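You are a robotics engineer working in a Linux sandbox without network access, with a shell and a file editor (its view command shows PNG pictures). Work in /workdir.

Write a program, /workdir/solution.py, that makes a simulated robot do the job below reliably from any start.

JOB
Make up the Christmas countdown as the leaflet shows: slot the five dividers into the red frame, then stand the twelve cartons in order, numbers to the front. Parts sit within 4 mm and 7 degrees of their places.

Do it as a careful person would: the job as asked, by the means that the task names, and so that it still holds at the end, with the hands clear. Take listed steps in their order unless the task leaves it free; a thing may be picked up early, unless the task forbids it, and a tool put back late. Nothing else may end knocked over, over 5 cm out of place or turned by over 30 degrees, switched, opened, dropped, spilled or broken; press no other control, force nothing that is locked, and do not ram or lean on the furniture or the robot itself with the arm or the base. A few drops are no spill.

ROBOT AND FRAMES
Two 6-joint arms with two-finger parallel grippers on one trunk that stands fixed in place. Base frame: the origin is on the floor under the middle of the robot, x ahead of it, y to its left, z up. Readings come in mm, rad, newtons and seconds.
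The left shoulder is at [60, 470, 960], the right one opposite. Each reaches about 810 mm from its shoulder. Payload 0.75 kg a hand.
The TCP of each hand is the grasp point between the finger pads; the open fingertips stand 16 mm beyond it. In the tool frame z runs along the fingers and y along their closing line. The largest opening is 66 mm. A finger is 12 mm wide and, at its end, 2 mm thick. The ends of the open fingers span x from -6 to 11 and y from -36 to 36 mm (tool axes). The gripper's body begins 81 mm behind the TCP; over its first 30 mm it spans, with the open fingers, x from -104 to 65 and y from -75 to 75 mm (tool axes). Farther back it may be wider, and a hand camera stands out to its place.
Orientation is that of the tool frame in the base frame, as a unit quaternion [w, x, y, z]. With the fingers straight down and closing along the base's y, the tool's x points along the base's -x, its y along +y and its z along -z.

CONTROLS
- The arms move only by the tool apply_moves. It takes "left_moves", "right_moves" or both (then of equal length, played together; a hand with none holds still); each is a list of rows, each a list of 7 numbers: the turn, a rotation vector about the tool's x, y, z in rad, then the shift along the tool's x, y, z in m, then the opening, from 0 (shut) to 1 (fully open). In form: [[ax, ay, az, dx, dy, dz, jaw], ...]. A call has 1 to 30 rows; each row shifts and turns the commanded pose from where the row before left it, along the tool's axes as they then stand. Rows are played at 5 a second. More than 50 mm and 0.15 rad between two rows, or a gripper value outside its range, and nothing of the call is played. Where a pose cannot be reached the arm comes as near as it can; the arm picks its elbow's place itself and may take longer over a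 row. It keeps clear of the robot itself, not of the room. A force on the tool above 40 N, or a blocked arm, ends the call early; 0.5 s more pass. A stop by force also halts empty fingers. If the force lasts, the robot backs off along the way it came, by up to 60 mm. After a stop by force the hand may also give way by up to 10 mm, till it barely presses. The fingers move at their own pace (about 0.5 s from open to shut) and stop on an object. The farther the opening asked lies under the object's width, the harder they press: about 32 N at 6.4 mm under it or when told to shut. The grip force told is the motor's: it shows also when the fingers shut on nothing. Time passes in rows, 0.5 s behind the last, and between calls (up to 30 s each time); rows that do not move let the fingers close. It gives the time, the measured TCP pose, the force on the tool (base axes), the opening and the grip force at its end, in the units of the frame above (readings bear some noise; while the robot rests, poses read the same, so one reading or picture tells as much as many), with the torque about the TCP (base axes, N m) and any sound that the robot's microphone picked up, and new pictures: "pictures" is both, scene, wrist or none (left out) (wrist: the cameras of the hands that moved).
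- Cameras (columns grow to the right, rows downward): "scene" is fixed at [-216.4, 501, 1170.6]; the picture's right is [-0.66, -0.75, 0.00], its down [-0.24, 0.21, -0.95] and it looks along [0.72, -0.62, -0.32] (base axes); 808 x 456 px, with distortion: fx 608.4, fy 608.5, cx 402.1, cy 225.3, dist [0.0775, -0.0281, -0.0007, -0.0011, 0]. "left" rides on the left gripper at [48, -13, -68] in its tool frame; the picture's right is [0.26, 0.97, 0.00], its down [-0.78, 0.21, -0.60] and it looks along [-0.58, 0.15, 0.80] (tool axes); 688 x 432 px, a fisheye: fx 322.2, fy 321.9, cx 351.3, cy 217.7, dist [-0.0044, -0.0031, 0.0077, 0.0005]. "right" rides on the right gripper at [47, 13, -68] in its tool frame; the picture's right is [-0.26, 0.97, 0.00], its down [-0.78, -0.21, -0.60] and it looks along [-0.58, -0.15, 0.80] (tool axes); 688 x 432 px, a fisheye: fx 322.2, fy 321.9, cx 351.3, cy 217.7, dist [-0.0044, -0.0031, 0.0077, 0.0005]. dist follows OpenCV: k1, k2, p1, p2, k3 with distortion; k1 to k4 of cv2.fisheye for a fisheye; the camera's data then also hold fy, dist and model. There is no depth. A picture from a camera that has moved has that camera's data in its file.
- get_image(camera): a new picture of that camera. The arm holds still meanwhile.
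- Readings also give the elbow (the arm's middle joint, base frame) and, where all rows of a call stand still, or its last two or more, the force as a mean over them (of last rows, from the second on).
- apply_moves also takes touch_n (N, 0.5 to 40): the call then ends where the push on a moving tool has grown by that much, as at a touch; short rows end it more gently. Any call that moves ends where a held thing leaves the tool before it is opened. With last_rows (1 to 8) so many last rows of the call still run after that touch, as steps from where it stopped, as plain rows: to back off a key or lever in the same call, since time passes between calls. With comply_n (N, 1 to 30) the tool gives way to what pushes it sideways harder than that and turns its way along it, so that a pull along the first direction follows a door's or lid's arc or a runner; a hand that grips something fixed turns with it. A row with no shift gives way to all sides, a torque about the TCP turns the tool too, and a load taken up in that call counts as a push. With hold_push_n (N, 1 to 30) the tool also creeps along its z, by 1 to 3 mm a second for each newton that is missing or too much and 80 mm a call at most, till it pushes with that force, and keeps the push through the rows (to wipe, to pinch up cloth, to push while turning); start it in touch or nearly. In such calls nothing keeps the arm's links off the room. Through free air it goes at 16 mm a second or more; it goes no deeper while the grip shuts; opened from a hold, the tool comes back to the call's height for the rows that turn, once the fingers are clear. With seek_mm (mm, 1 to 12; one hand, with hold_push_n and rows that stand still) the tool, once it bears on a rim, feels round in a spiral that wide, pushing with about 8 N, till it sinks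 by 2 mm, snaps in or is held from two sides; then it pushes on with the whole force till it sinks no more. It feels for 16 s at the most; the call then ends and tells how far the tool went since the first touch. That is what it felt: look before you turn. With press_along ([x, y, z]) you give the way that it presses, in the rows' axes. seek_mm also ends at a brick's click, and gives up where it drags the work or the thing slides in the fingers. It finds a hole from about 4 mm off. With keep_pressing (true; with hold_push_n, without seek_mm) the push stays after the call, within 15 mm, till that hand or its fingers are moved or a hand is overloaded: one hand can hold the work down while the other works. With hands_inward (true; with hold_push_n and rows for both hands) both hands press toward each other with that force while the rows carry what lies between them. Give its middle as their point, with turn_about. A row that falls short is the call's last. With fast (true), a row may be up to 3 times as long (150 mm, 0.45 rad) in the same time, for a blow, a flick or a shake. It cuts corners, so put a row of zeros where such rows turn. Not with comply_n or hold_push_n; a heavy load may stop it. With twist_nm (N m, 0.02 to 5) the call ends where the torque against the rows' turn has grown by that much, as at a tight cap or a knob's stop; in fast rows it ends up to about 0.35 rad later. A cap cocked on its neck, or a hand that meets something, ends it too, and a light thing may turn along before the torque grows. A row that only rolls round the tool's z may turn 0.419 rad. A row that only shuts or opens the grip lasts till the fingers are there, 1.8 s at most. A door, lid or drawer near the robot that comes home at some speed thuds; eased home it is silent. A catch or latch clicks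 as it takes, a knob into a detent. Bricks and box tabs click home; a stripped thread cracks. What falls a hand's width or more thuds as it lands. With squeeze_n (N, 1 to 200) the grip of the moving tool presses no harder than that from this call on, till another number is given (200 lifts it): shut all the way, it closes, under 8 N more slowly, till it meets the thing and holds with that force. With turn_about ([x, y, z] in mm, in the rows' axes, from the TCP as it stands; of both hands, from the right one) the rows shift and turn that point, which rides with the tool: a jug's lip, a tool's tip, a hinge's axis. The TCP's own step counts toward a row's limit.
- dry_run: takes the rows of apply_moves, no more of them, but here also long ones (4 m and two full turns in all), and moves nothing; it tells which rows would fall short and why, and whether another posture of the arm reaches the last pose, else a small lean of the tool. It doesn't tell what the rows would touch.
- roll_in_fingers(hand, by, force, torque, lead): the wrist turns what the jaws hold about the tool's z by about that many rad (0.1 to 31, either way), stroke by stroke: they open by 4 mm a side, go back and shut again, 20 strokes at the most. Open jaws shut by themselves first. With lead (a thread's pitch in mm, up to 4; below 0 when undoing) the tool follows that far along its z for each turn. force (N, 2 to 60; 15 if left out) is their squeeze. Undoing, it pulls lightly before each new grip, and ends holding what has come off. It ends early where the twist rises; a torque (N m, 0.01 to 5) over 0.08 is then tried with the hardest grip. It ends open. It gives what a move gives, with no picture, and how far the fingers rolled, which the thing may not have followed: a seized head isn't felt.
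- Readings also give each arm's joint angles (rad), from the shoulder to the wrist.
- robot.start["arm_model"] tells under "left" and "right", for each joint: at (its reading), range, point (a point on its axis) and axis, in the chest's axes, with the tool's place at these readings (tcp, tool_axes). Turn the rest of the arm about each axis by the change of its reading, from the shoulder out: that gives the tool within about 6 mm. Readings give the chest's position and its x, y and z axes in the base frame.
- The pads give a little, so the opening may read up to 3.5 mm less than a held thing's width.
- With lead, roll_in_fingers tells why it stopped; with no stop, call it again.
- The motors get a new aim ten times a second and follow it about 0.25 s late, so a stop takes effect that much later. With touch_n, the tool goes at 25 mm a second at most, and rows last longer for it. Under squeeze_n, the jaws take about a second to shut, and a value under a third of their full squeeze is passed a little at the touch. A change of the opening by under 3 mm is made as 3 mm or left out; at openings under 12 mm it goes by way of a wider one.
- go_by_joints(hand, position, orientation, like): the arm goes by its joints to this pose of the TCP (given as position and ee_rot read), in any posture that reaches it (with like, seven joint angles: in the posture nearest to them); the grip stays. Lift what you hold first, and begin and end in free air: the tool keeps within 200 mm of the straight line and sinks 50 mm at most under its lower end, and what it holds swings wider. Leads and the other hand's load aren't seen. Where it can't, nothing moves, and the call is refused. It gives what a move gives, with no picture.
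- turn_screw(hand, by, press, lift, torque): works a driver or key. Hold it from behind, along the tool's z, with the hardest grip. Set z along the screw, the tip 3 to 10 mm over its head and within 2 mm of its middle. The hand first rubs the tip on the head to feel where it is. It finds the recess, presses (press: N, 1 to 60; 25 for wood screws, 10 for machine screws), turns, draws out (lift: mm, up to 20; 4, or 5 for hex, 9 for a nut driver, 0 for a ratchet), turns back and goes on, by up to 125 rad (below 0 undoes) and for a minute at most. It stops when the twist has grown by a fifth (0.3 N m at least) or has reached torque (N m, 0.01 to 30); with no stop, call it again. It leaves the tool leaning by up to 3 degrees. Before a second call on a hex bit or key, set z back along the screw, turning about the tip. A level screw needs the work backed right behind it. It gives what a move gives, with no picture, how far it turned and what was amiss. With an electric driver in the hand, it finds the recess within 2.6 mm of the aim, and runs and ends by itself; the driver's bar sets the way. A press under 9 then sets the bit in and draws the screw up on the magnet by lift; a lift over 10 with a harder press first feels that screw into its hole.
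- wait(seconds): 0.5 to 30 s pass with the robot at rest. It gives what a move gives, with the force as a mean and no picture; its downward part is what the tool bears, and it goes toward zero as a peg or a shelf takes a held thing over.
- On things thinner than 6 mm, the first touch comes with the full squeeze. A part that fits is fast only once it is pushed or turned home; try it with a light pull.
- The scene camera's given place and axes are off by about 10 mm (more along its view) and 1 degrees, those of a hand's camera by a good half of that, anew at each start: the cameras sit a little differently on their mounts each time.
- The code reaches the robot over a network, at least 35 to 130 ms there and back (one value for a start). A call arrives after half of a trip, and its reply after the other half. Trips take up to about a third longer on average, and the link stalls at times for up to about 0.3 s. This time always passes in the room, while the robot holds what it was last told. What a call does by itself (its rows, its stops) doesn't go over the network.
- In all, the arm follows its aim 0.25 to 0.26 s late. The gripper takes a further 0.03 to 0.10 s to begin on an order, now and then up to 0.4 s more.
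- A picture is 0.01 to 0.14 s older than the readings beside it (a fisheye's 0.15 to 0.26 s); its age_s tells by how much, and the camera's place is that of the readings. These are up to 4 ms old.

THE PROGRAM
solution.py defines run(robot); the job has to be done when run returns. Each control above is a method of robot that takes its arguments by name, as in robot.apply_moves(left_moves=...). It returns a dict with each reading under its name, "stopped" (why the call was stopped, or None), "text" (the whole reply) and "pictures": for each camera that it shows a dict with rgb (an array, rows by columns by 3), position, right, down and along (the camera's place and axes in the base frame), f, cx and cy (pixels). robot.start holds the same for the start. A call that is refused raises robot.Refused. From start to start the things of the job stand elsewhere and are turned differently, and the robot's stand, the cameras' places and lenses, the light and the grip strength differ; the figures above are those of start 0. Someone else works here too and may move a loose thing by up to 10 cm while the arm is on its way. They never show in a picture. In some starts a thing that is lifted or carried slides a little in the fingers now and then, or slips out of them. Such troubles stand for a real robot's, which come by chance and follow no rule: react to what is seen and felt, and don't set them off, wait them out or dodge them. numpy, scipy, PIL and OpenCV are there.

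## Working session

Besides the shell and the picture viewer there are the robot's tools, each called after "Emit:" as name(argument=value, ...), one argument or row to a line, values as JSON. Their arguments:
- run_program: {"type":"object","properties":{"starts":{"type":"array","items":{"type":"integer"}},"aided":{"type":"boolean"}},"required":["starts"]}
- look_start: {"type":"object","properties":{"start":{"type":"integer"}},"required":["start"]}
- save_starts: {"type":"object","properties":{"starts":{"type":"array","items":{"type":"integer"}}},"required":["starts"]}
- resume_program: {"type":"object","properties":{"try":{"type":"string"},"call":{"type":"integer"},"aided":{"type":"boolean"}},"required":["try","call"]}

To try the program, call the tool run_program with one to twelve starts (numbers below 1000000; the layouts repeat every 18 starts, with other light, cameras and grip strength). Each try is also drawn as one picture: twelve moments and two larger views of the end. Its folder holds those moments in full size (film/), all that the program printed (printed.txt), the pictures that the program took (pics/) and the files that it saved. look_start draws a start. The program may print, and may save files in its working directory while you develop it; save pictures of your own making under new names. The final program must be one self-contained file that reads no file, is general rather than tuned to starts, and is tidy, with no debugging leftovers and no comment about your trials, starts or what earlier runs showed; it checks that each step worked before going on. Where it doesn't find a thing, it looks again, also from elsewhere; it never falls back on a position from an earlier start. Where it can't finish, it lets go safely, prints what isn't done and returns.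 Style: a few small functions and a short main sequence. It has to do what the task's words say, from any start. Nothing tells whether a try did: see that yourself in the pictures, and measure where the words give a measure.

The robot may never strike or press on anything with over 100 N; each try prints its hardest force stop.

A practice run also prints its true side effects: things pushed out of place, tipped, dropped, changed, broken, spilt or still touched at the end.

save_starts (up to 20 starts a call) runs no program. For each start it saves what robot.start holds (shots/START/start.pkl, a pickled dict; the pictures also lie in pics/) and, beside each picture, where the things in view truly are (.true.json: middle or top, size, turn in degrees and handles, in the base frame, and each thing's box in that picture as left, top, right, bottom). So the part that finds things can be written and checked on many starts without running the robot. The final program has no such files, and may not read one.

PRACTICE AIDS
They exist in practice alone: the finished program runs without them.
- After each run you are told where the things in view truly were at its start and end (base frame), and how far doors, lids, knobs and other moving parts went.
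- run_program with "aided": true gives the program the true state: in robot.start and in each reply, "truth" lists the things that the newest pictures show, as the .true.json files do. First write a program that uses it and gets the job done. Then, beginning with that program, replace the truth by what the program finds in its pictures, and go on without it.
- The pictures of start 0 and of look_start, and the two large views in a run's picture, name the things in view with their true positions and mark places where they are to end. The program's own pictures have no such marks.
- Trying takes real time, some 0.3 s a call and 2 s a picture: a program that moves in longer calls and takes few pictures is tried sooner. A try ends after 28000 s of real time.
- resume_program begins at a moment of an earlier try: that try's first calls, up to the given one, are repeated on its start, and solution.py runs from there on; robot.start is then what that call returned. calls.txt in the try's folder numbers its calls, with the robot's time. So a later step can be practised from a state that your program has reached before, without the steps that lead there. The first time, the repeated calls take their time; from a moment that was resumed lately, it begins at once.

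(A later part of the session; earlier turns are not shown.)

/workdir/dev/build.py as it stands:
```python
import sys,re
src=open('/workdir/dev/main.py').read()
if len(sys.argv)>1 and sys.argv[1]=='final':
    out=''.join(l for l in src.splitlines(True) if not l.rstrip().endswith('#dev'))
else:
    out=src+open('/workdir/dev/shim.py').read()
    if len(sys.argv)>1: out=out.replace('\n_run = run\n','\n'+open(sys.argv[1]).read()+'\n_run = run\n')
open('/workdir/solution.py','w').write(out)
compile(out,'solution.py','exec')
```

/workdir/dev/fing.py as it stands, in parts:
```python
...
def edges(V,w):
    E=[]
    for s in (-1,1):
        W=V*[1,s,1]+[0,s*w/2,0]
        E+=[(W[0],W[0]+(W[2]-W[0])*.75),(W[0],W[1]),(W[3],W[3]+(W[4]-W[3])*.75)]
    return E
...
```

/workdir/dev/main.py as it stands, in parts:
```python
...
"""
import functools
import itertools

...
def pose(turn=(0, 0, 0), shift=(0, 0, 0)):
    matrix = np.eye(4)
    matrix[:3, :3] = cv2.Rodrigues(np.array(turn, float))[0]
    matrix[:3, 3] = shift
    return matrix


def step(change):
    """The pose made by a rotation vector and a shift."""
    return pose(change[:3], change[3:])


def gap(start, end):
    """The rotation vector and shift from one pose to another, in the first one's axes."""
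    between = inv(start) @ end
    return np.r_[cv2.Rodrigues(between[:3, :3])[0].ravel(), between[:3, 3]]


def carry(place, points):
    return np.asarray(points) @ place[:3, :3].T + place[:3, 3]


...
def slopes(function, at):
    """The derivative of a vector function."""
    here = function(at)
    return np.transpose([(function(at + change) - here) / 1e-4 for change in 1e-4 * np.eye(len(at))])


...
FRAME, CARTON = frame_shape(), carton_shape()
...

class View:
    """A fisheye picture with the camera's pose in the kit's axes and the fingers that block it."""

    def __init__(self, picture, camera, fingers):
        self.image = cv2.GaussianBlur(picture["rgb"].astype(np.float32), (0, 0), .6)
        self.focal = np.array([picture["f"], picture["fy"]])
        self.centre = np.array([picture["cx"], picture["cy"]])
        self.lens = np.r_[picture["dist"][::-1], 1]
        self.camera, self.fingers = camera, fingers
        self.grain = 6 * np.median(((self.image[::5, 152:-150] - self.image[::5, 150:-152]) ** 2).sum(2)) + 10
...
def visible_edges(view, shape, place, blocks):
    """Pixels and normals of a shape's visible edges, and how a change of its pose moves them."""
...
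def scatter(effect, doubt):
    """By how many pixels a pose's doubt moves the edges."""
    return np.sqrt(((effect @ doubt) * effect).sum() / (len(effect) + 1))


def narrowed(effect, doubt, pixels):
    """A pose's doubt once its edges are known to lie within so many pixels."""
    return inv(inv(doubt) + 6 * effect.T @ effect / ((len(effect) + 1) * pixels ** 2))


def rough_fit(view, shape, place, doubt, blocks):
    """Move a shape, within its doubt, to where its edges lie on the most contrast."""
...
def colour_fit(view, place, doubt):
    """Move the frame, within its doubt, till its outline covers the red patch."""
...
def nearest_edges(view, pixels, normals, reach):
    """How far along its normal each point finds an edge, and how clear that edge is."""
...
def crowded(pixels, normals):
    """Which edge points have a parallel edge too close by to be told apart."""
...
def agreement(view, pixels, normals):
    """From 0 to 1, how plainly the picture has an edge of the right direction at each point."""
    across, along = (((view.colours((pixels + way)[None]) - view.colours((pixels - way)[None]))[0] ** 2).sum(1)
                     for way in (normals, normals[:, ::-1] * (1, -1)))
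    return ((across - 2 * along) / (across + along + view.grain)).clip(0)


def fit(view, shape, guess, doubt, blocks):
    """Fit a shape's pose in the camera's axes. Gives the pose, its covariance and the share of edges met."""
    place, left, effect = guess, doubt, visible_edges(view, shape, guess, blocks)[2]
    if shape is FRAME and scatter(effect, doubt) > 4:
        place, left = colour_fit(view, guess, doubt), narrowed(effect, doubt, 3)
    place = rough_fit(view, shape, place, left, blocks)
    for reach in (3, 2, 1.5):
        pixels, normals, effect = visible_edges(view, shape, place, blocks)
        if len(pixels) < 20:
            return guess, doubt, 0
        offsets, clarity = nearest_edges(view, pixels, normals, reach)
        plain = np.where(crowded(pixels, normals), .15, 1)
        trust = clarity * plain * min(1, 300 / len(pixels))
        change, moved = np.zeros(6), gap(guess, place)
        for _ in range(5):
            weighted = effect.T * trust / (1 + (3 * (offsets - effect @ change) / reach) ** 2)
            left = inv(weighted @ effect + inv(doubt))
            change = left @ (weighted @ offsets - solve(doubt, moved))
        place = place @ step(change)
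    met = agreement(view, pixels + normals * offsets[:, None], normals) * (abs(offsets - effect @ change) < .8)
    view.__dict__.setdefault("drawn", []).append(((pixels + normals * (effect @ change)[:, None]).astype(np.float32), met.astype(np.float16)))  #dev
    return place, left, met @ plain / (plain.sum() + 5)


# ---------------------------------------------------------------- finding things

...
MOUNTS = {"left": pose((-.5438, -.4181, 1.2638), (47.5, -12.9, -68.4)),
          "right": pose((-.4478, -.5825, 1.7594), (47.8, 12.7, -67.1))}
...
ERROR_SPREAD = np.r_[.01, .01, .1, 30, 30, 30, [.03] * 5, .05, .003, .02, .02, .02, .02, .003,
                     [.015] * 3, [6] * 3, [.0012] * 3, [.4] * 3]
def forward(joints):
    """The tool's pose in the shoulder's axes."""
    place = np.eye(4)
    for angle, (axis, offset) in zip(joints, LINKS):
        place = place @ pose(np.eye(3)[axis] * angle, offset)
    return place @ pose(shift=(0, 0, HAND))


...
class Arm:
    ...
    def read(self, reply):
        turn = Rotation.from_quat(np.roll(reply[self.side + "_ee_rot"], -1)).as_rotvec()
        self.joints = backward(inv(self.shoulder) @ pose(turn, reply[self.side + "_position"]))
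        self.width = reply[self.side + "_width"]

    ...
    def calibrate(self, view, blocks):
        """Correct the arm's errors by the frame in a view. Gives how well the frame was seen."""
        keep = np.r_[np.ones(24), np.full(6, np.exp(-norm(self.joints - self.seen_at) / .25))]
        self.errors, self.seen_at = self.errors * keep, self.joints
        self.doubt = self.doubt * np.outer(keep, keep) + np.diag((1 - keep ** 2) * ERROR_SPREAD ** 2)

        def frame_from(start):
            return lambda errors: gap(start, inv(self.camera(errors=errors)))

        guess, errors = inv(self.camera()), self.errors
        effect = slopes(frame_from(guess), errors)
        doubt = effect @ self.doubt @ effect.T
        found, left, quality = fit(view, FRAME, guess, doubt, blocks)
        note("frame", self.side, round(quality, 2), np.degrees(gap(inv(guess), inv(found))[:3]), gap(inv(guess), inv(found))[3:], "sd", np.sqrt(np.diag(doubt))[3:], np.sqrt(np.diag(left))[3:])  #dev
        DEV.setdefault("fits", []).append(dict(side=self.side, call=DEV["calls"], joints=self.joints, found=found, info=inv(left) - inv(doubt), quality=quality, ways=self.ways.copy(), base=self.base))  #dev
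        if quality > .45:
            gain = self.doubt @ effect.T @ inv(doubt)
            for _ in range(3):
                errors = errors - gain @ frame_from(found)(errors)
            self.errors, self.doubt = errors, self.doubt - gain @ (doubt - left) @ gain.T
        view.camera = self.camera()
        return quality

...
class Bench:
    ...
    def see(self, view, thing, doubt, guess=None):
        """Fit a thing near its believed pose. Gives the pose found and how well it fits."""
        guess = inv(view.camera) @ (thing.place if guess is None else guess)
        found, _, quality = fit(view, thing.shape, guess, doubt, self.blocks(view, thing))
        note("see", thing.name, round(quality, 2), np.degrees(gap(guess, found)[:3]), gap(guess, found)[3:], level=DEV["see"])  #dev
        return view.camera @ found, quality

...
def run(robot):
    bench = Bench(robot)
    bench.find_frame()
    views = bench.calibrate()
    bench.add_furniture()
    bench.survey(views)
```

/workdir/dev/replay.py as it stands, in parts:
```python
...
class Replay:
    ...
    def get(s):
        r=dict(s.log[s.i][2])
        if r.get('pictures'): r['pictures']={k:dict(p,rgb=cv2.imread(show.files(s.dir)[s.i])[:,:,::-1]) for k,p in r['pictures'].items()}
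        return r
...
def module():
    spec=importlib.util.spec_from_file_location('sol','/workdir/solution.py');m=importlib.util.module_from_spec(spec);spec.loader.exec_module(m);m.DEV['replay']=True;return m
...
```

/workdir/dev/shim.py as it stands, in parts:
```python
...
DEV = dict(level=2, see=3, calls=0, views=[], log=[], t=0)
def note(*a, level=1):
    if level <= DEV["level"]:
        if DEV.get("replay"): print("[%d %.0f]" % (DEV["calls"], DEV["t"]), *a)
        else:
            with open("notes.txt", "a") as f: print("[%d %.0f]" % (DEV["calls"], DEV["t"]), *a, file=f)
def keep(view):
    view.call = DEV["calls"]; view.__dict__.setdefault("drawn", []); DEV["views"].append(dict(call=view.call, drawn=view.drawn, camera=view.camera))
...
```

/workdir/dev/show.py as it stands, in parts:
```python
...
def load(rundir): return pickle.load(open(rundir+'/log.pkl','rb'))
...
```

View /workdir/dev/b.png

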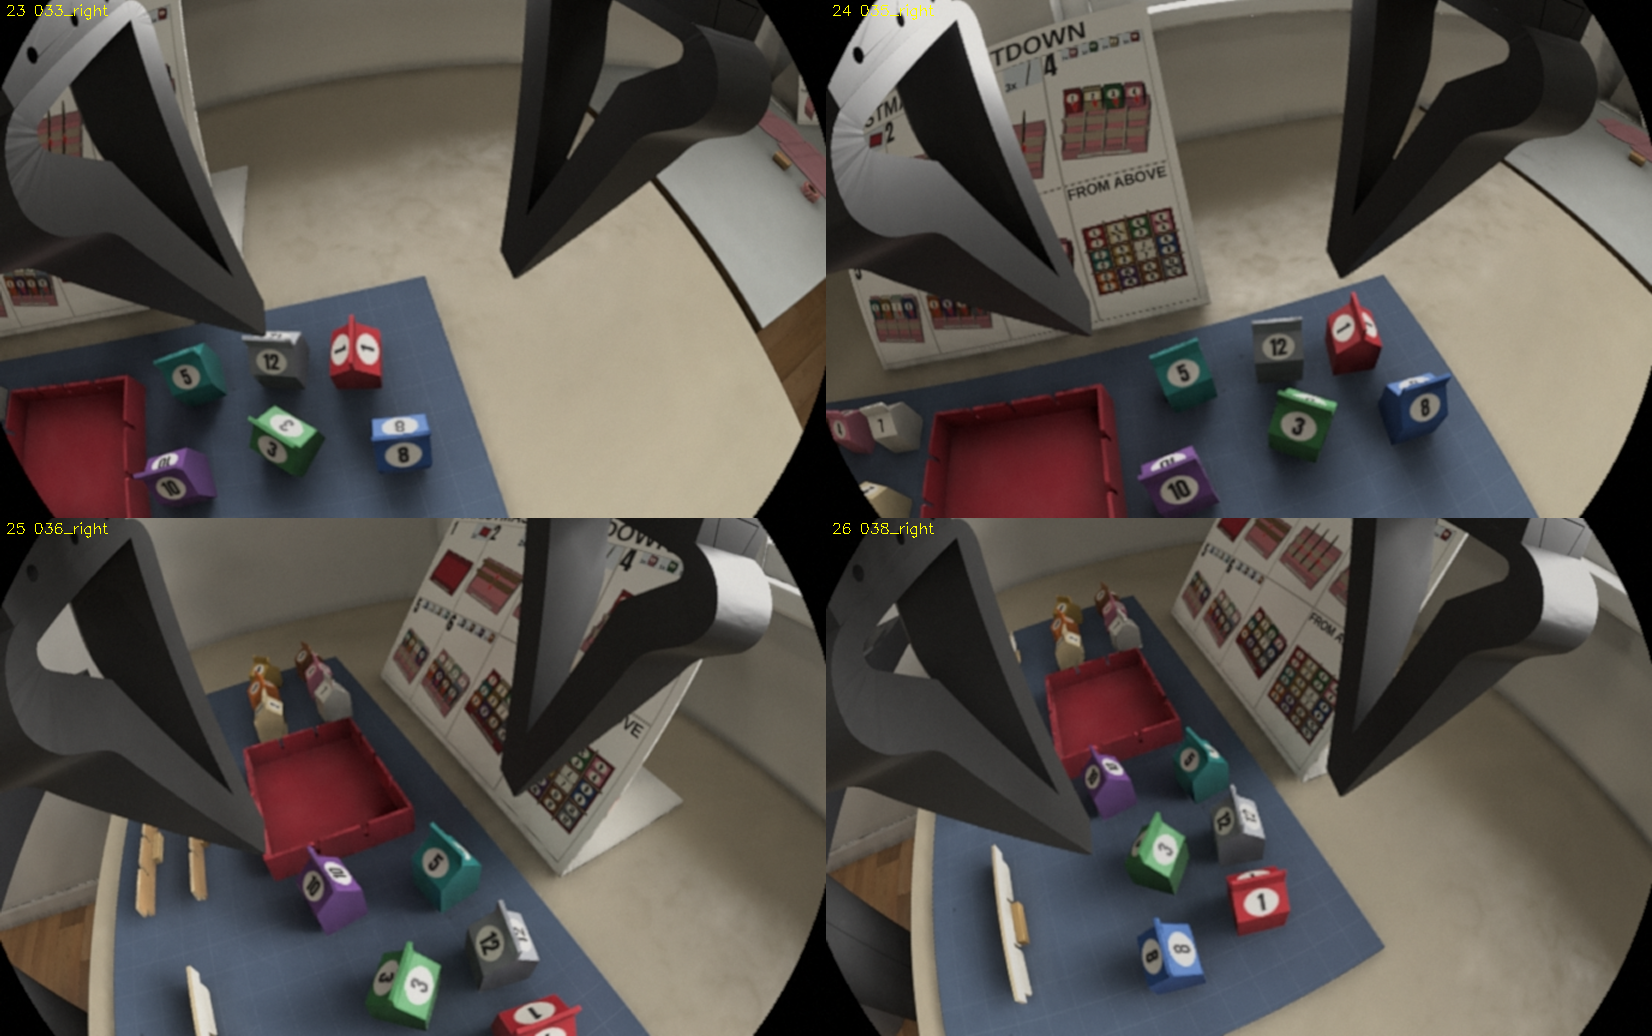

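View /workdir/dev/a.png

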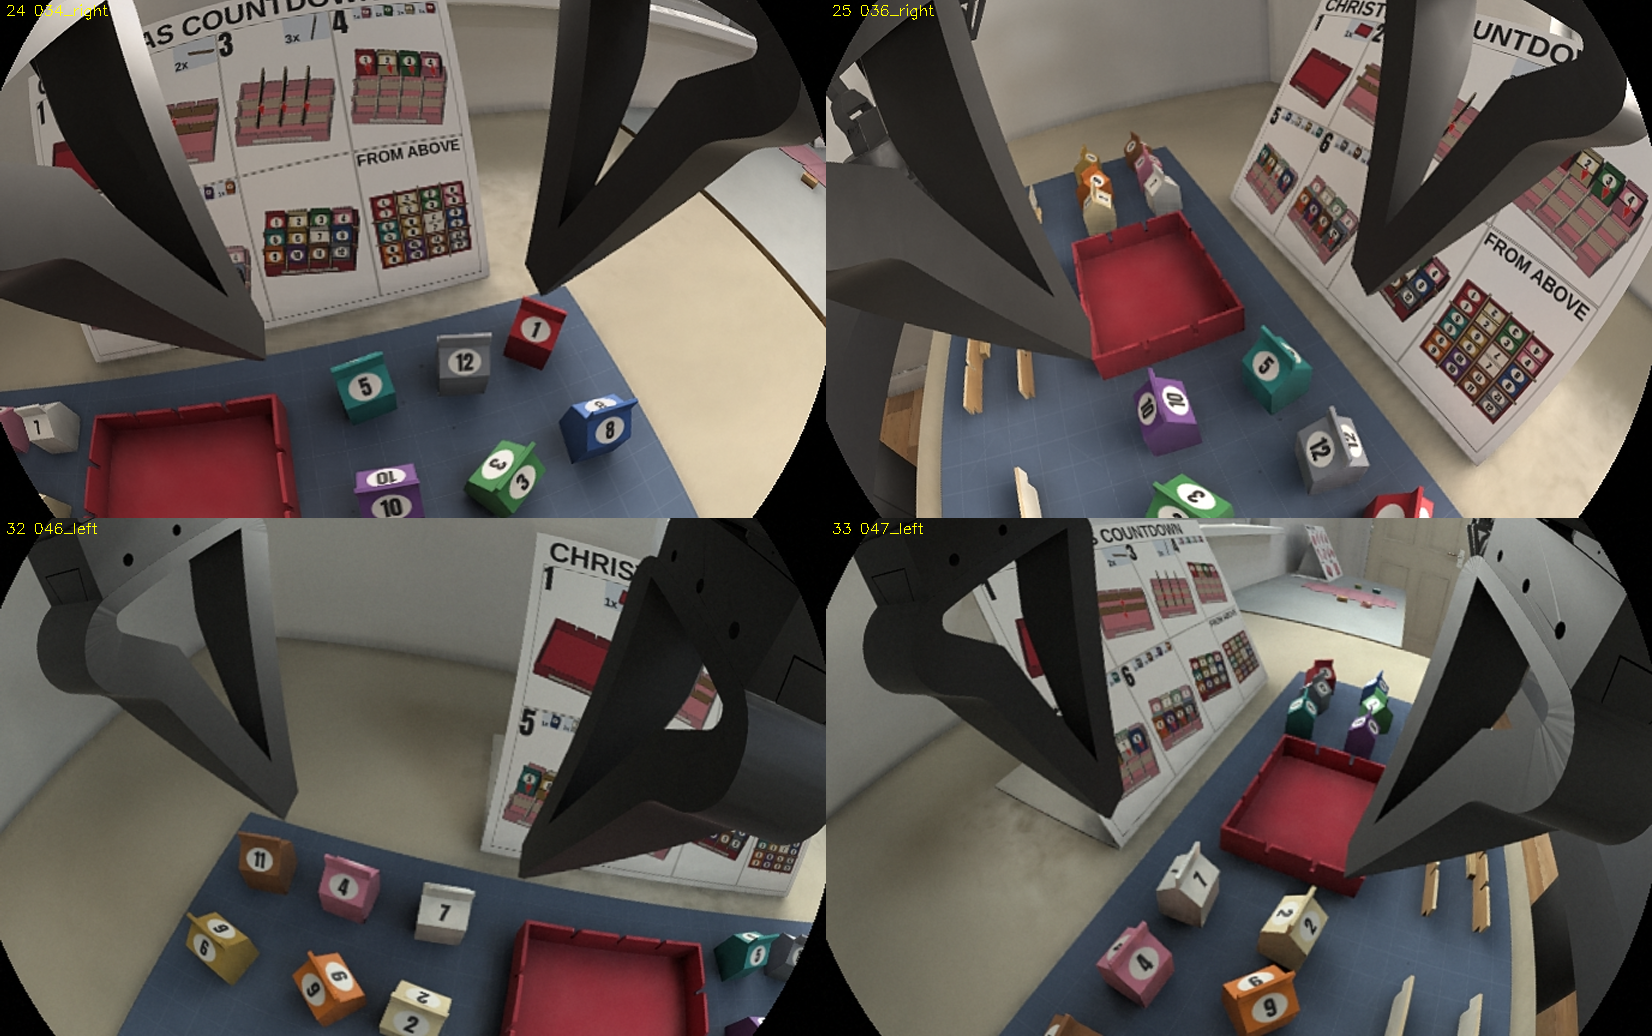

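```bash
cd /workdir && python - <<'E'
import re
s=open('dev/main.py').read()
old=s[s.index("def fit(view, shape, guess"):s.index("# ---------------------------------------------------------------- finding things")]
new='''def fine_fit(view, shape, place, guess, doubt, blocks):
    """Settle a roughly placed shape on the nearest edges."""
    for reach in (3, 2, 1.5):
        pixels, normals, effect = visible_edges(view, shape, place, blocks)
        if len(pixels) < 20:
            return Fit(0, guess, doubt)
        offsets, clarity = nearest_edges(view, pixels, normals, reach)
        plain = np.where(crowded(pixels, normals), .15, 1)
        trust = clarity * plain * min(1, 300 / len(pixels))
        change, moved = np.zeros(6), gap(guess, place)
        for _ in range(5):
            weighted = effect.T * trust / (1 + (3 * (offsets - effect @ change) / reach) ** 2)
            left = inv(weighted @ effect + inv(doubt))
            change = left @ (weighted @ offsets - solve(doubt, moved))
        place = place @ step(change)
    met = agreement(view, pixels + normals * offsets[:, None], normals) * (abs(offsets - effect @ change) < .8)
    ways = effect[:, 3:] / norm(effect[:, 3:], axis=1, keepdims=True)
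    weighted = ways.T * plain
    quality = np.trace(solve(weighted @ ways + np.eye(3), weighted * met @ ways)) / 3
    DEV["drawn"] = DEV.get("drawn", {}); DEV["drawn"][quality] = ((pixels + normals * (effect @ change)[:, None]).astype(np.float32), met.astype(np.float16)), met @ plain / (plain.sum() + 5)  #dev
    return Fit(quality, place, left)


def fit(view, shape, guess, doubt, blocks):
    """Fit a shape's pose in the camera's axes: the best of up to three tries."""
    fits, effect = [], visible_edges(view, shape, guess, blocks)[2]
    for _ in range(3):
        place, left = guess, doubt
        if shape is FRAME and scatter(effect, doubt) > 4:
            place, left = colour_fit(view, guess, doubt), narrowed(effect, doubt, 3)
        fits.append(fine_fit(view, shape, rough_fit(view, shape, place, left, blocks), guess, doubt, blocks))
        if fits[-1].quality > .6 or scatter(effect, doubt) < 1.2:
            break
    record(view, fits)  #dev
    return max(fits, key=lambda found: found.quality)


'''
s=s.replace(old,new)
s=s.replace('''class View:
    """A fisheye''','''# The share of a shape's edges that a picture bears out, its pose, and that pose's covariance.
Fit = collections.namedtuple("Fit", "quality place doubt")


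class View:
    """A fisheye''')
s=s.replace("import functools\n","import collections\nimport functools\n")
s=s.replace("found, left, quality = fit(","quality, found, left = fit(").replace("found, _, quality = fit(","quality, found, _ = fit(")
s=s.replace('''note("frame", self.side, round(quality, 2),''','''note("frame", self.side, round(quality, 2), DEV["old"],''')
open('dev/main.py','w').write(s)
s=open('dev/shim.py').read()
s=s.replace("def keep(view):",'''def record(view, fits):
    best = max(fits, key=lambda f: f.quality); d = DEV.pop("drawn", {}).get(best.quality)
    DEV["old"] = np.array([f.quality for f in fits] + [d[1] if d else 0])
    if d: view.__dict__.setdefault("drawn", []).append(d[0])
def keep(view):''')
open('dev/shim.py','w').write(s)
E
python dev/build.py && cd dev && for r in 8_13 8_6; do python replay.py $r | grep -E "frame|candidate|real" | cut -c1-150; done
```

```text
[3 8] frame by colour [483.22 -85.31 713.13]
[3 8] frame left 0.57 [0.57 0.57 0.57 0.57] [-1.37 -0.21  2.74] [ -9.82 -10.49  36.  ] sd [40.44 39.23 40.73] [0.64 0.39 1.35]
[4 10] frame left 0.67 [0.67 0.66] [-0.19 -0.38 -0.4 ] [ 1.2  -2.11  3.59] sd [3.97 2.59 2.4 ] [0.22 0.18 0.54]
[5 13] frame left 0.65 [0.65 0.66] [0.37 0.03 0.04] [-0.12  0.69 -1.46] sd [3.62 2.44 3.73] [0.19 0.1  0.22]
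[6 18] frame left 0.66 [0.66 0.63] [-0.19 -0.65 -0.2 ] [2.97 1.98 2.18] sd [9.8  6.93 4.27] [0.09 0.24 0.21]
[7 20] frame left 0.7 [0.7  0.68] [0.05 0.22 0.1 ] [ 0.78 -0.39  0.65] sd [1.5  1.63 1.57] [0.09 0.16 0.22]
[8 24] frame left 0.67 [0.67 0.66] [ 0.01 -0.05 -0.  ] [-0.16 -0.27 -0.2 ] sd [0.63 0.89 0.95] [0.16 0.14 0.26]
[10 32] frame left 0.67 [0.67 0.64] [ 0.22 -0.17 -0.22] [ 0.87 -0.18 -0.26] sd [1.23 1.37 1.04] [0.09 0.12 0.23]
[11 35] frame left 0.52 [0.52 0.51] [ 0.03 -0.   -0.05] [-0.28  0.11  0.27] sd [0.66 0.71 0.57] [0.13 0.12 0.29]
[13 45] frame right 0.58 [0.58 0.58 0.57 0.57] [-3.04  1.69 -4.28] [ 7.89 -2.87  9.35] sd [37.64 37.84 37.22] [0.18 0.14 0.41]
[14 48] frame right 0.68 [0.68 0.69] [-0.25  0.09 -0.69] [ 5.77 -0.15 -0.22] sd [6.74 8.73 7.99] [0.2  0.11 0.25]
[15 54] frame right 0.67 [0.67 0.63] [ 0.49  0.43 -0.08] [-2.05  1.33  2.94] sd [10.42  8.61  3.29] [0.09 0.23 0.2 ]
[16 56] frame right 0.69 [0.69 0.66] [-0.05 -0.04 -0.05] [-0.37 -1.03 -1.19] sd [1.06 1.39 0.86] [0.09 0.14 0.21]
[17 59] frame right 0.69 [0.69 0.7 ] [0.01 0.01 0.01] [ 0.22  0.06 -0.57] sd [0.89 0.95 1.07] [0.16 0.17 0.27]
[19 67] frame right 0.67 [0.67 0.67] [0.18 0.01 0.17] [ 0.35 -0.43 -0.5 ] sd [1.32 1.47 1.05] [0.08 0.12 0.22]
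[20 70] frame right 0.58 [0.58 0.57] [-0.04 -0.01  0.04] [ 0.61  0.33 -0.33] sd [0.78 0.74 0.76] [0.09 0.13 0.25]
[21 74] frame right 0.6 [0.6  0.63] [ 0.15  0.01 -0.03] [ 0.34  0.09 -0.19] sd [0.99 1.26 0.83] [0.4  0.19 0.42]
[22 76] frame right 0.51 [0.51 0.74] [0.13 0.03 0.05] [-0.74 -1.71 -0.74] sd [1.44 1.08 0.99] [0.4  0.67 0.64]
[23 79] frame right 0.62 [0.62 0.66] [-0.08 -0.02  0.06] [-0.3   0.81 -0.09] sd [0.98 1.16 1.04] [0.26 0.42 0.59]
[24 81] frame right 0.64 [0.64 0.65] [ 0.   -0.02  0.01] [ 0.36 -0.04 -0.18] sd [0.63 0.62 0.65] [0.21 0.18 0.36]
[25 86] frame right 0.52 [0.52 0.5 ] [-0.03  0.    0.04] [-0.43 -0.16 -0.11] sd [0.78 0.67 0.74] [0.22 0.38 0.36]
[26 87] frame right 0.51 [0.51 0.54] [-0.02  0.   -0.01] [-0.   -0.03  0.05] sd [0.79 0.72 0.75] [0.28 0.51 0.4 ]
[27 90] frame right 0.7 [0.7  0.71] [ 0.08 -0.02  0.  ] [-0.08 -0.39 -0.16] sd [0.75 0.75 0.77] [0.24 0.36 0.4 ]
[29 100] frame left 0.54 [0.54 0.59] [-0.05 -0.05  0.01] [ 0.14 -0.57 -0.59] sd [0.83 1.4  0.79] [0.36 0.21 0.38]
[30 102] frame left 0.7 [0.7  0.75] [-0.   -0.12 -0.1 ] [ 0.43  0.18 -0.75] sd [1.16 0.99 0.98] [0.26 0.35 0.43]
[31 105] frame left 0.47 [0.47 0.62] [-0.1  -0.01 -0.01] [-0.44  0.86 -0.02] sd [1.07 0.91 0.9 ] [0.23 0.39 0.52]
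[32 107] frame left 0.64 [0.64 0.65] [0.03 0.04 0.06] [-0.19 -0.26  0.14] sd [0.63 0.61 0.57] [0.21 0.19 0.35]
[33 112] frame left 0.6 [0.6  0.61] [ 0.09 -0.04  0.02] [-0.37 -0.01  0.06] sd [0.8  0.65 0.73] [0.19 0.36 0.35]
[34 113] frame left 0.55 [0.55 0.59] [-0.04  0.09 -0.01] [0.11 0.5  0.1 ] sd [0.79 0.66 0.74] [0.27 0.46 0.38]
[35 116] frame left 0.66 [0.66 0.67] [ 0.08  0.   -0.01] [ 0.06 -0.08  0.35] sd [0.71 0.74 0.78] [0.21 0.34 0.39]
[35 116] candidate [ -24.72 -225.54   -0.63] 13 support 0.47 [0.45 0.49 0.55] [-1.23 -0.63 -1.1 ]
[35 116] candidate [  60.54 -300.79   -0.46] 5 support 0.47 [0.5  0.49 0.41] [-0.3  -1.46 -1.3 ]
[35 116] candidate [-24.32 224.84   0.71] 12 support 0.47 [0.53 0.42 0.46] [-0.13 -0.68 -1.44]
[35 116] candidate [-41.15 300.75   0.4 ] -72 support 0.45 [0.46 0.49 0.41] [-0.28 -0.47 -1.14]
[35 116] candidate [ -24.58 -301.02    0.13] -9 support 0.45 [0.47 0.51 0.45] [-1.37 -1.   -0.48]
[35 116] candidate [-25.75 149.83   0.61] -8 support 0.44 [0.55 0.37 0.56] [-0.07 -0.12 -0.28]
[35 116] candidate [  60.27 -150.18   -0.34] 9 support 0.44 [0.44 0.41 0.49] [-1.41 -0.57 -0.56]
[35 116] candidate [ 60.28 224.64   0.55] -4 support 0.44 [0.47 0.52 0.4 ] [-0.12 -0.54 -0.35]
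[35 116] candidate [  46.38 -209.57    0.  ] 40 support 0.43 [0.52 0.55 0.44] [-0.54 -0.5  -0.41]
[35 116] candidate [ 59.95 150.43   0.27] 4 support 0.41 [0.39 0.51 0.59] [-0.04 -0.04 -0.04]
[35 116] candidate [ 60.53 300.87   0.13] 9 support 0.40 [0.41 0.43 0.46] [-0.53 -0.91 -1.32]
[35 116] candidate [-162.71   36.1     0.  ] 7 support 0.39 [0.09 0.1  0.1 ] [-0.04 -0.04 -0.03]
[35 116] candidate [ -45.19 -135.58    0.03] -41 support 0.38 [0.44 0.5  0.45] [-0.69 -1.11 -0.52]
[35 116] candidate [-184.93  222.39   -0.05] 0 support 0.38 [0.1  0.16 0.13] [-0.27 -0.29 -0.1 ]
[35 116] candidate [-166.78  -35.27    0.13] 2 support 0.37 [0.09 0.15 0.12] [-0.11 -0.05 -0.01]
[35 116] candidate [-170.57    0.5     1.25] 3 support 0.37 [0.14 0.15 0.2 ] [-0.54 -0.35 -0.13]
[35 116] candidate [-129.8     0.37    0.15] 0 support 0.60 [0.54 0.5  0.45] 
[35 116] candidate [-231.12 -237.14    0.06] 0 support 0.59 [0.26 0.27 0.23] 
[35 116] candidate [-184.7     0.31    0.03] 0 support 0.59 [0.4  0.42 0.53] 
[35 116] candidate [-234.09  229.05    0.08] 0 support 0.55 [0.26 0.14 0.24] 
[35 116] candidate [-232.98 -138.56   -0.12] 0 support 0.52 [0.26 0.23 0.17] 
[35 116] candidate [-229.35  -43.01   -0.19] 0 support 0.48 [0.22 0.24 0.24] 
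[35 116] candidate [-180.1   225.3     0.01] 0 support 0.61 [0.38 0.33 0.39] 
[35 116] candidate [-139.78 -224.12    0.02] 0 support 0.59 [0.4  0.4  0.36] 
[35 116] candidate [-232.55 -263.4    -0.06] 0 support 0.59 [0.28 0.28 0.21] 
[35 116] candidate [-120.26  225.62   -0.  ] 0 support 0.58 [0.41 0.38 0.42] 
[35 116] candidate [-233.97  264.84   -0.1 ] 0 support 0.56 [0.25 0.2  0.14] 
[35 116] candidate [-130.   -2.    0.] 0 support 0.54 [0 0 0] 
[35 116] candidate [-232.83 -187.85   -0.06] 0 support 0.53 [0.29 0.2  0.22] 
real 14 cpu 21 calls 35 sim 115.9
[3 8] frame by colour [554.06  63.58 737.75]
[3 8] frame left 0.57 [0.57 0.56 0.57 0.6 ] [0.39 0.54 2.52] [-6.93 -5.93 10.53] sd [37.84 39.85 38.79] [0.43 0.26 0.87]
[4 10] frame left 0.61 [0.61 0.6 ] [-0.26  0.39  0.05] [-1.4  -3.2  -0.14] sd [3.3  4.03 2.15] [0.19 0.12 0.41]
[5 12] frame left 0.74 [0.74 0.72] [-0.18  0.61  0.01] [-1.81  1.66  2.42] sd [5.57 5.69 5.45] [0.16 0.11 0.2 ]
[6 18] frame left 0.73 [0.73 0.72] [ 0.29 -1.03 -0.14] [-7.28  3.4   8.41] sd [9.37 7.84 2.49] [0.09 0.25 0.21]
[7 20] frame left 0.74 [0.74 0.72] [-0.03  0.04 -0.08] [-0.1   0.33  0.16] sd [1.04 1.11 0.97] [0.08 0.17 0.21]
[8 23] frame left 0.69 [0.69 0.67] [ 0.   -0.02 -0.06] [ 0.03  0.1  -0.32] sd [0.99 0.73 1.22] [0.17 0.16 0.27]
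[10 31] frame left 0.7 [0.7  0.74] [-0.14 -0.03 -0.01] [-0.49  0.56  0.55] sd [1.14 1.54 1.09] [0.08 0.12 0.25]
[11 34] frame left 0.63 [0.63 0.6 ] [-0.05  0.05 -0.04] [0.09 0.29 0.52] sd [0.7  0.66 0.61] [0.09 0.12 0.23]
[13 45] frame right 0.6 [0.6  0.6  0.6  0.64] [ 1.06 -0.19  3.84] [ -4.02  -6.12 -21.26] sd [38.56 38.19 41.84] [0.36 0.23 0.72]
[14 47] frame right 0.65 [0.52 0.65 0.65] [ 0.65  0.26 -0.21] [-5.87 -2.92  2.03] sd [4.43 3.78 4.41] [0.2  0.1  0.19]
[15 52] frame right 0.68 [0.68 0.64] [-0.98 -0.57 -0.36] [-7.51  1.17  0.95] sd [9.83 6.96 4.42] [0.09 0.25 0.2 ]
[16 54] frame right 0.66 [0.66 0.63] [0.08 0.15 0.17] [1.15 1.05 0.76] sd [0.88 0.89 0.64] [0.11 0.17 0.21]
[17 58] frame right 0.72 [0.72 0.71] [-0.02 -0.03 -0.04] [-0.19 -0.21 -0.65] sd [0.67 0.74 0.56] [0.15 0.14 0.24]
[19 65] frame right 0.67 [0.67 0.66] [ 0.33 -0.71 -0.24] [ 4.59  0.12 -0.7 ] sd [1.34 1.4  1.13] [0.08 0.12 0.24]
[20 68] frame right 0.59 [0.59 0.61] [-0.05  0.07  0.02] [-0.33 -0.18  0.01] sd [0.64 0.64 0.54] [0.12 0.13 0.25]
[21 72] frame right 0.54 [0.54 0.53 0.54 0.56] [ 0.07 -0.23 -0.24] [-1.76 -1.33 -0.92] sd [1.22 1.89 0.93] [0.36 0.21 0.37]
[22 74] frame right 0.61 [0.61 0.7 ] [ 0.08 -0.16 -0.15] [0.3  0.01 0.67] sd [3.66 3.29 6.57] [0.32 0.49 0.54]
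[23 77] frame right 0.44 [0.44 0.59] [-0.01  0.    0.01] [-0.25 -0.19 -0.01] sd [1.29 1.16 1.  ] [0.27 0.42 0.58]
[24 79] frame right 0.59 [0.59 0.6 ] [ 0.02 -0.   -0.  ] [ 0.46 -0.26 -0.01] sd [0.83 0.82 0.69] [0.25 0.21 0.35]
[25 84] frame right 0.51 [0.51 0.5 ] [-0.01 -0.05 -0.05] [-0.23 -0.24  0.1 ] sd [0.92 0.75 0.75] [0.2  0.37 0.35]
[26 85] frame right 0.42 [0.42 0.45] [ 0.01 -0.11 -0.  ] [-0.14  0.28  0.2 ] sd [0.83 0.73 0.76] [0.32 0.5  0.41]
[27 88] frame right 0.61 [0.61 0.63] [-0.05  0.03 -0.04] [-0.32  0.71  0.26] sd [0.78 0.77 0.92] [0.24 0.37 0.42]
[29 96] frame left 0.55 [0.55 0.62] [-0.05 -0.02 -0.01] [ 0.13 -0.36 -0.31] sd [0.8  1.08 0.9 ] [0.41 0.19 0.44]
[30 99] frame left 0.63 [0.63 0.72] [-0.02  0.03 -0.01] [ 0.4   0.49 -0.17] sd [1.33 1.02 1.03] [0.31 0.31 0.55]
[31 101] frame left 0.53 [0.53 0.67] [ 0.01 -0.06  0.04] [-0.3   0.16 -0.17] sd [0.97 1.   1.02] [0.23 0.39 0.55]
[32 104] frame left 0.6 [0.6  0.67] [-0.    0.04  0.01] [-0.4   0.05  0.02] sd [0.62 0.6  0.59] [0.21 0.18 0.41]
[33 108] frame left 0.65 [0.65 0.65] [0.09 0.06 0.04] [-0.19  0.16  0.03] sd [0.78 0.66 0.71] [0.17 0.34 0.34]
[34 110] frame left 0.61 [0.61 0.63] [0.05 0.06 0.04] [-0.07  0.22 -0.01] sd [0.77 0.67 0.74] [0.24 0.45 0.38]
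[35 112] frame left 0.69 [0.69 0.71] [ 0.06 -0.02  0.05] [-0.02 -0.07  0.28] sd [0.73 0.69 0.79] [0.23 0.33 0.37]
[35 112] candidate [ -23.69 -130.86    0.15] 10 support 0.47 [0.51 0.42 0.56] [-0.8  -1.13 -0.56]
[35 112] candidate [  -6.21 -222.09    0.26] -41 support 0.46 [0.49 0.49 0.52] [-0.53 -0.16 -0.46]
[35 112] candidate [-25.53 149.62   0.77] -8 support 0.44 [0.52 0.51 0.6 ] [-0.08 -0.13 -0.29]
[35 112] candidate [ -24.74 -300.62   -0.29] -8 support 0.44 [0.51 0.51 0.45] [-1.47 -1.01 -0.47]
[35 112] candidate [-24.61 224.68   0.84] 12 support 0.43 [0.6  0.51 0.45] [-0.12 -0.69 -1.42]
[35 112] candidate [ 59.99 224.81   0.54] -4 support 0.42 [0.58 0.62 0.46] [-0.12 -0.55 -0.36]
[35 112] candidate [  59.84 -149.92   -0.33] 9 support 0.42 [0.46 0.5  0.53] [-1.4  -0.56 -0.54]
[35 112] candidate [-15.01 295.49   0.34] 37 support 0.41 [0.57 0.55 0.48] [-0.29 -0.49 -1.13]
[35 112] candidate [  46.43 -284.98   -0.19] 77 support 0.41 [0.55 0.51 0.49] [-0.2  -1.28 -1.14]
[35 112] candidate [  59.89 -224.94   -0.27] -14 support 0.41 [0.43 0.38 0.45] [-0.56 -0.52 -0.43]
[35 112] candidate [-191.17  225.85   -0.11] 0 support 0.39 [0.16 0.2  0.11] [-0.09 -0.1  -0.11]
[35 112] candidate [ 60.51 300.89   0.39] 9 support 0.38 [0.49 0.47 0.45] [-0.53 -0.92 -1.32]
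[35 112] candidate [ 60.   150.23   0.43] 4 support 0.37 [0.5  0.53 0.66] [-0.05 -0.04 -0.05]
[35 112] candidate [-147.74 -226.91   -0.  ] 0 support 0.37 [0.19 0.23 0.07] [-0.3  -0.36 -0.12]
[35 112] candidate [-171.11  -39.39    0.88] 0 support 0.36 [0.19 0.09 0.13] [-0.15 -0.11 -0.04]
[35 112] candidate [-160.36    2.22    0.36] -3 support 0.36 [0.11 0.12 0.15] [-0.15 -0.16 -0.09]
[35 112] candidate [-130.66    0.02   -0.29] 0 support 0.61 [0.52 0.61 0.51] 
[35 112] candidate [-234.18 -231.4    -0.06] 0 support 0.60 [0.27 0.23 0.17] 
[35 112] candidate [-184.68   -0.06    0.25] 0 support 0.59 [0.41 0.51 0.51] 
[35 112] candidate [-232.93  235.84   -0.16] 0 support 0.55 [0.27 0.23 0.24] 
[35 112] candidate [-266.34 -281.61    0.21] 0 support 0.53 [0.28 0.09 0.21] 
[35 112] candidate [-180.9   245.94    0.05] 0 support 0.51 [0.27 0.35 0.2 ] 
[35 112] candidate [-181.17  225.26    0.07] 0 support 0.63 [0.51 0.4  0.24] 
[35 112] candidate [-142.02 -226.53    0.15] 0 support 0.63 [0.4  0.39 0.43] 
[35 112] candidate [-121.19  226.31    0.32] 0 support 0.60 [0.43 0.58 0.41] 
[35 112] candidate [-232.39 -261.92   -0.05] 0 support 0.60 [0.28 0.19 0.3 ] 
[35 112] candidate [-233.05  261.91    0.02] 0 support 0.55 [0.27 0.22 0.2 ] 
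[35 112] candidate [-130.81   -0.99    0.06] 0 support 0.55 [0.2  0.18 0.35] 
[35 112] candidate [-234.3  -185.31   -0.06] 0 support 0.55 [0.25 0.19 0.14] 
real 14 cpu 22 calls 35 sim 112.5
```

```bash
cd /workdir/dev && cat > t14.py <<'E'
import replay,pickle,io,contextlib,numpy as np
out={}
for n in ['7_0','8_2','8_3','8_6','8_13']:
    m=replay.module();m.DEV['level']=0;r=replay.Replay(n);r.mod=m
    with contextlib.redirect_stdout(io.StringIO()): m.run(r)
    out[n]=m.DEV['fits']
pickle.dump(out,open('fits.pkl','wb'))
E
python t14.py; cat > t15.py <<'E'
import replay,pickle,numpy as np
from scipy.optimize import least_squares
m=replay.module(); from numpy.linalg import inv,norm
D=pickle.load(open('fits.pkl','rb'))
def frames(q):
    T=np.eye(4);out=[]
    for a,(ax,off) in zip(q,m.LINKS):
        T=T@m.pose(np.eye(3)[ax]*a,off); out.append((T[:3,3].copy(),T[:3,ax].copy()))
    return out,T@m.pose(shift=(0,0,200))
def torque(q):
    F,T=frames(q); masses=[(1,(F[1][0]+F[2][0])/2,.8),(2,(F[2][0]+F[3][0])/2,.6),(4,m.carry(T,(0,0,-130)),.6),(5,m.carry(T,(-85,0,-110)),.1)]
    masses=[(1,)+masses[0][1:],(2,)+masses[1][1:],(5,)+masses[2][1:],(5,)+masses[3][1:]]
    return np.array([sum(w*9.8e-3*np.cross(p-F[j][0],(0,0,-1))@F[j][1] for k,p,w in masses if k>=j) for j in range(6)])
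def cam(f,e,mode):
    q=f['joints']; base,off,gain,mount=e[:24].reshape(4,6); x=e[24:]
    t=q+off
    if 'gain' in mode: t=t+gain*(q-(0,.5,1.4,0,1,0))
    if 'grav' in mode: t=t+x[:6]*f['tq']
    if 'back' in mode: t=t+x[6:12]*f['ways']
    if 'sign' in mode: t=t+x[12:18]*np.tanh(f['tq']/np.array([1,.1,.1,.03,.03,.01]))
    if 'sin' in mode: t=t+x[18:24]*np.sin(q)+x[24:30]*np.cos(q)
    return m.step(base)@f['base']@m.forward(t)@m.MOUNTS[f['side']]@m.step(mount)
SP=np.r_[m.ERROR_SPREAD[:24],[1e-9,.005,.01,.03,.03,.2],[.003]*6,[.005]*6,[.01]*12]
for n in D:
  for side in('left','right'):
    F=[f for f in D[n] if f['side']==side and f['quality']>.45]
    for f in F:
        f['tq']=torque(f['joints']); w,V=np.linalg.eigh(f['info']); f['W']=(V*np.sqrt(w.clip(0))).T
    line=[]
    for mode in ['','gain','grav','gain grav','gain back','sign','sin','grav sin']:
        def res(z): return np.concatenate([f['W']@m.gap(f['found'],inv(cam(f,z*SP,mode))) for f in F]+[z])
        z=np.zeros(len(SP))
        for _ in range(4): z=z-np.linalg.lstsq(m.slopes(res,z),res(z),rcond=None)[0]
        line.append('%s %.0f'%(mode,(res(z)**2).sum()))
        if mode=='gain grav': g=(z*SP)[24:30]*1000, (z*SP)[12:18]*1000
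    print(n,side,len(F),' | '.join(line),*g)
E
python t15.py
```

```text
7_0 left 15  329 | gain 283 | grav 292 | gain grav 270 | gain back 223 | sign 306 | sin 261 | grav sin 240 [  0.    -1.13  -1.89 -13.42 -13.19  77.52] [ 1.6   6.93  0.28 -4.74 -2.99 -0.72]
7_0 right 14  153 | gain 73 | grav 96 | gain grav 60 | gain back 35 | sign 136 | sin 31 | grav sin 29 [   0.     -1.85    4.31   -4.     -8.97 -104.87] [2.83 9.76 4.31 0.8  1.75 0.43]
8_2 left 15  179 | gain 92 | grav 136 | gain grav 89 | gain back 81 | sign 153 | sin 79 | grav sin 75 [  0.     0.36  -0.98  -0.72   0.5  107.76] [ 2.06  4.3   7.38  0.29  2.89 -0.32]
8_2 right 13  169 | gain 131 | grav 133 | gain grav 105 | gain back 63 | sign 148 | sin 108 | grav sin 82 [  0.    -0.75   3.24 -27.94  -6.91  56.28] [  1.51  -1.98  -6.16 -10.98  -3.84   1.25]
8_3 left 15  276 | gain 157 | grav 180 | gain grav 138 | gain back 81 | sign 255 | sin 101 | grav sin 101 [  0.    -3.22   0.37  15.7    5.91 -73.39] [-1.83 12.74  1.84  1.68  2.44 -1.24]
8_3 right 13  86 | gain 54 | grav 72 | gain grav 41 | gain back 42 | sign 85 | sin 40 | grav sin 37 [ -0.     1.05  -4.83 -13.41   1.37 -26.49] [ 3.51 -2.73 -1.38 -4.55 -0.57  1.36]
8_6 left 15  135 | gain 63 | grav 96 | gain grav 58 | gain back 42 | sign 127 | sin 43 | grav sin 41 [-0.    0.11 -1.67 11.53  7.95 60.02] [ 0.96  2.48  4.51  4.7   6.06 -0.67]
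8_6 right 12  335 | gain 230 | grav 245 | gain grav 208 | gain back 94 | sign 325 | sin 181 | grav sin 164 [  0.    -3.52  -8.7  -23.     8.4   46.96] [  0.66  19.04  -1.5  -14.38  -2.23   1.15]
8_13 left 15  195 | gain 126 | grav 175 | gain grav 112 | gain back 77 | sign 182 | sin 104 | grav sin 97 [  0.     2.78  -0.79   1.23  -6.29 -27.16] [ 3.87 -2.7   6.12  0.68  1.82 -0.96]
8_13 right 14  158 | gain 104 | grav 133 | gain grav 90 | gain back 63 | sign 143 | sin 52 | grav sin 51 [  0.    -1.45   3.2   13.04  -1.15 100.8 ] [ 3.62 10.92  4.07  4.13  1.26 -0.83]
```

```bash
cd /workdir/dev && python - <<'E'
s=open('t15.py').read()
s=s.replace("    return m.step(base)@f['base']@m.forward(t)@","""    if 'two' in mode: t=t+x[30:36]*np.sin(2*q)+x[36:42]*np.cos(2*q)
    if 'dh' in mode:
        T=np.eye(4)
        for k,(a,(ax,o)) in enumerate(zip(t,m.LINKS)): T=T@m.pose(np.eye(3)[ax]*a,o)@m.step(x[42+6*k:48+6*k])
        return m.step(base)@f['base']@T@m.pose(shift=(0,0,200))@m.MOUNTS[f['side']]@m.step(mount)
    return m.step(base)@f['base']@m.forward(t)@""")
s=s.replace("[.01]*12]","[.01]*12,[.005]*12,([.003]*3+[1]*3)*6]")
s=s.replace("['','gain','grav','gain grav','gain back','sign','sin','grav sin']","['back','two','dh','gain dh','sin two','grav back','sin back']")
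s=s.replace("if mode=='gain grav': g=(z*SP)[24:30]*1000, (z*SP)[12:18]*1000","if mode=='sin back': g=(z*SP)[30:36]*1000,")
open('t16.py','w').write(s)
E
python t16.py
```

```text
7_0 left 15 back 254 | two 257 | dh 234 | gain dh 220 | sin two 242 | grav back 223 | sin back 154 [-0.62 -0.02  0.97  0.24  1.21 -0.59]
7_0 right 14 back 85 | two 29 | dh 42 | gain dh 29 | sin two 28 | grav back 54 | sin back 16 [-0.26  0.22  0.35 -0.24  0.01 -0.14]
8_2 left 15 back 136 | two 75 | dh 98 | gain dh 73 | sin two 61 | grav back 98 | sin back 49 [-0.85 -0.35 -0.43 -0.25 -0.01 -0.02]
8_2 right 13 back 74 | two 97 | dh 112 | gain dh 96 | sin two 93 | grav back 61 | sin back 45 [ 1.71 -0.92 -0.55  0.16  0.09  0.44]
8_3 left 15 back 158 | two 90 | dh 91 | gain dh 74 | sin two 79 | grav back 94 | sin back 60 [0.64 0.36 0.48 0.49 0.38 0.18]
8_3 right 13 back 67 | two 37 | dh 48 | gain dh 41 | sin two 35 | grav back 48 | sin back 29 [ 0.24  0.39 -0.09  0.25  0.19  0.06]
8_6 left 15 back 116 | two 42 | dh 55 | gain dh 44 | sin two 37 | grav back 77 | sin back 30 [ 0.17 -0.18  0.37  0.55 -0.06 -0.6 ]
8_6 right 12 back 122 | two 171 | dh 180 | gain dh 149 | sin two 161 | grav back 96 | sin back 86 [ 0.86  0.27 -0.44 -0.09  1.79  1.24]
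8_13 left 15 back 105 | two 103 | dh 80 | gain dh 76 | sin two 91 | grav back 93 | sin back 56 [-0.94 -0.27 -0.38 -0.5  -0.61 -0.74]
8_13 right 14 back 95 | two 49 | dh 64 | gain dh 43 | sin two 44 | grav back 75 | sin back 37 [ 0.09 -0.08  0.32  0.71  0.15  0.67]
```

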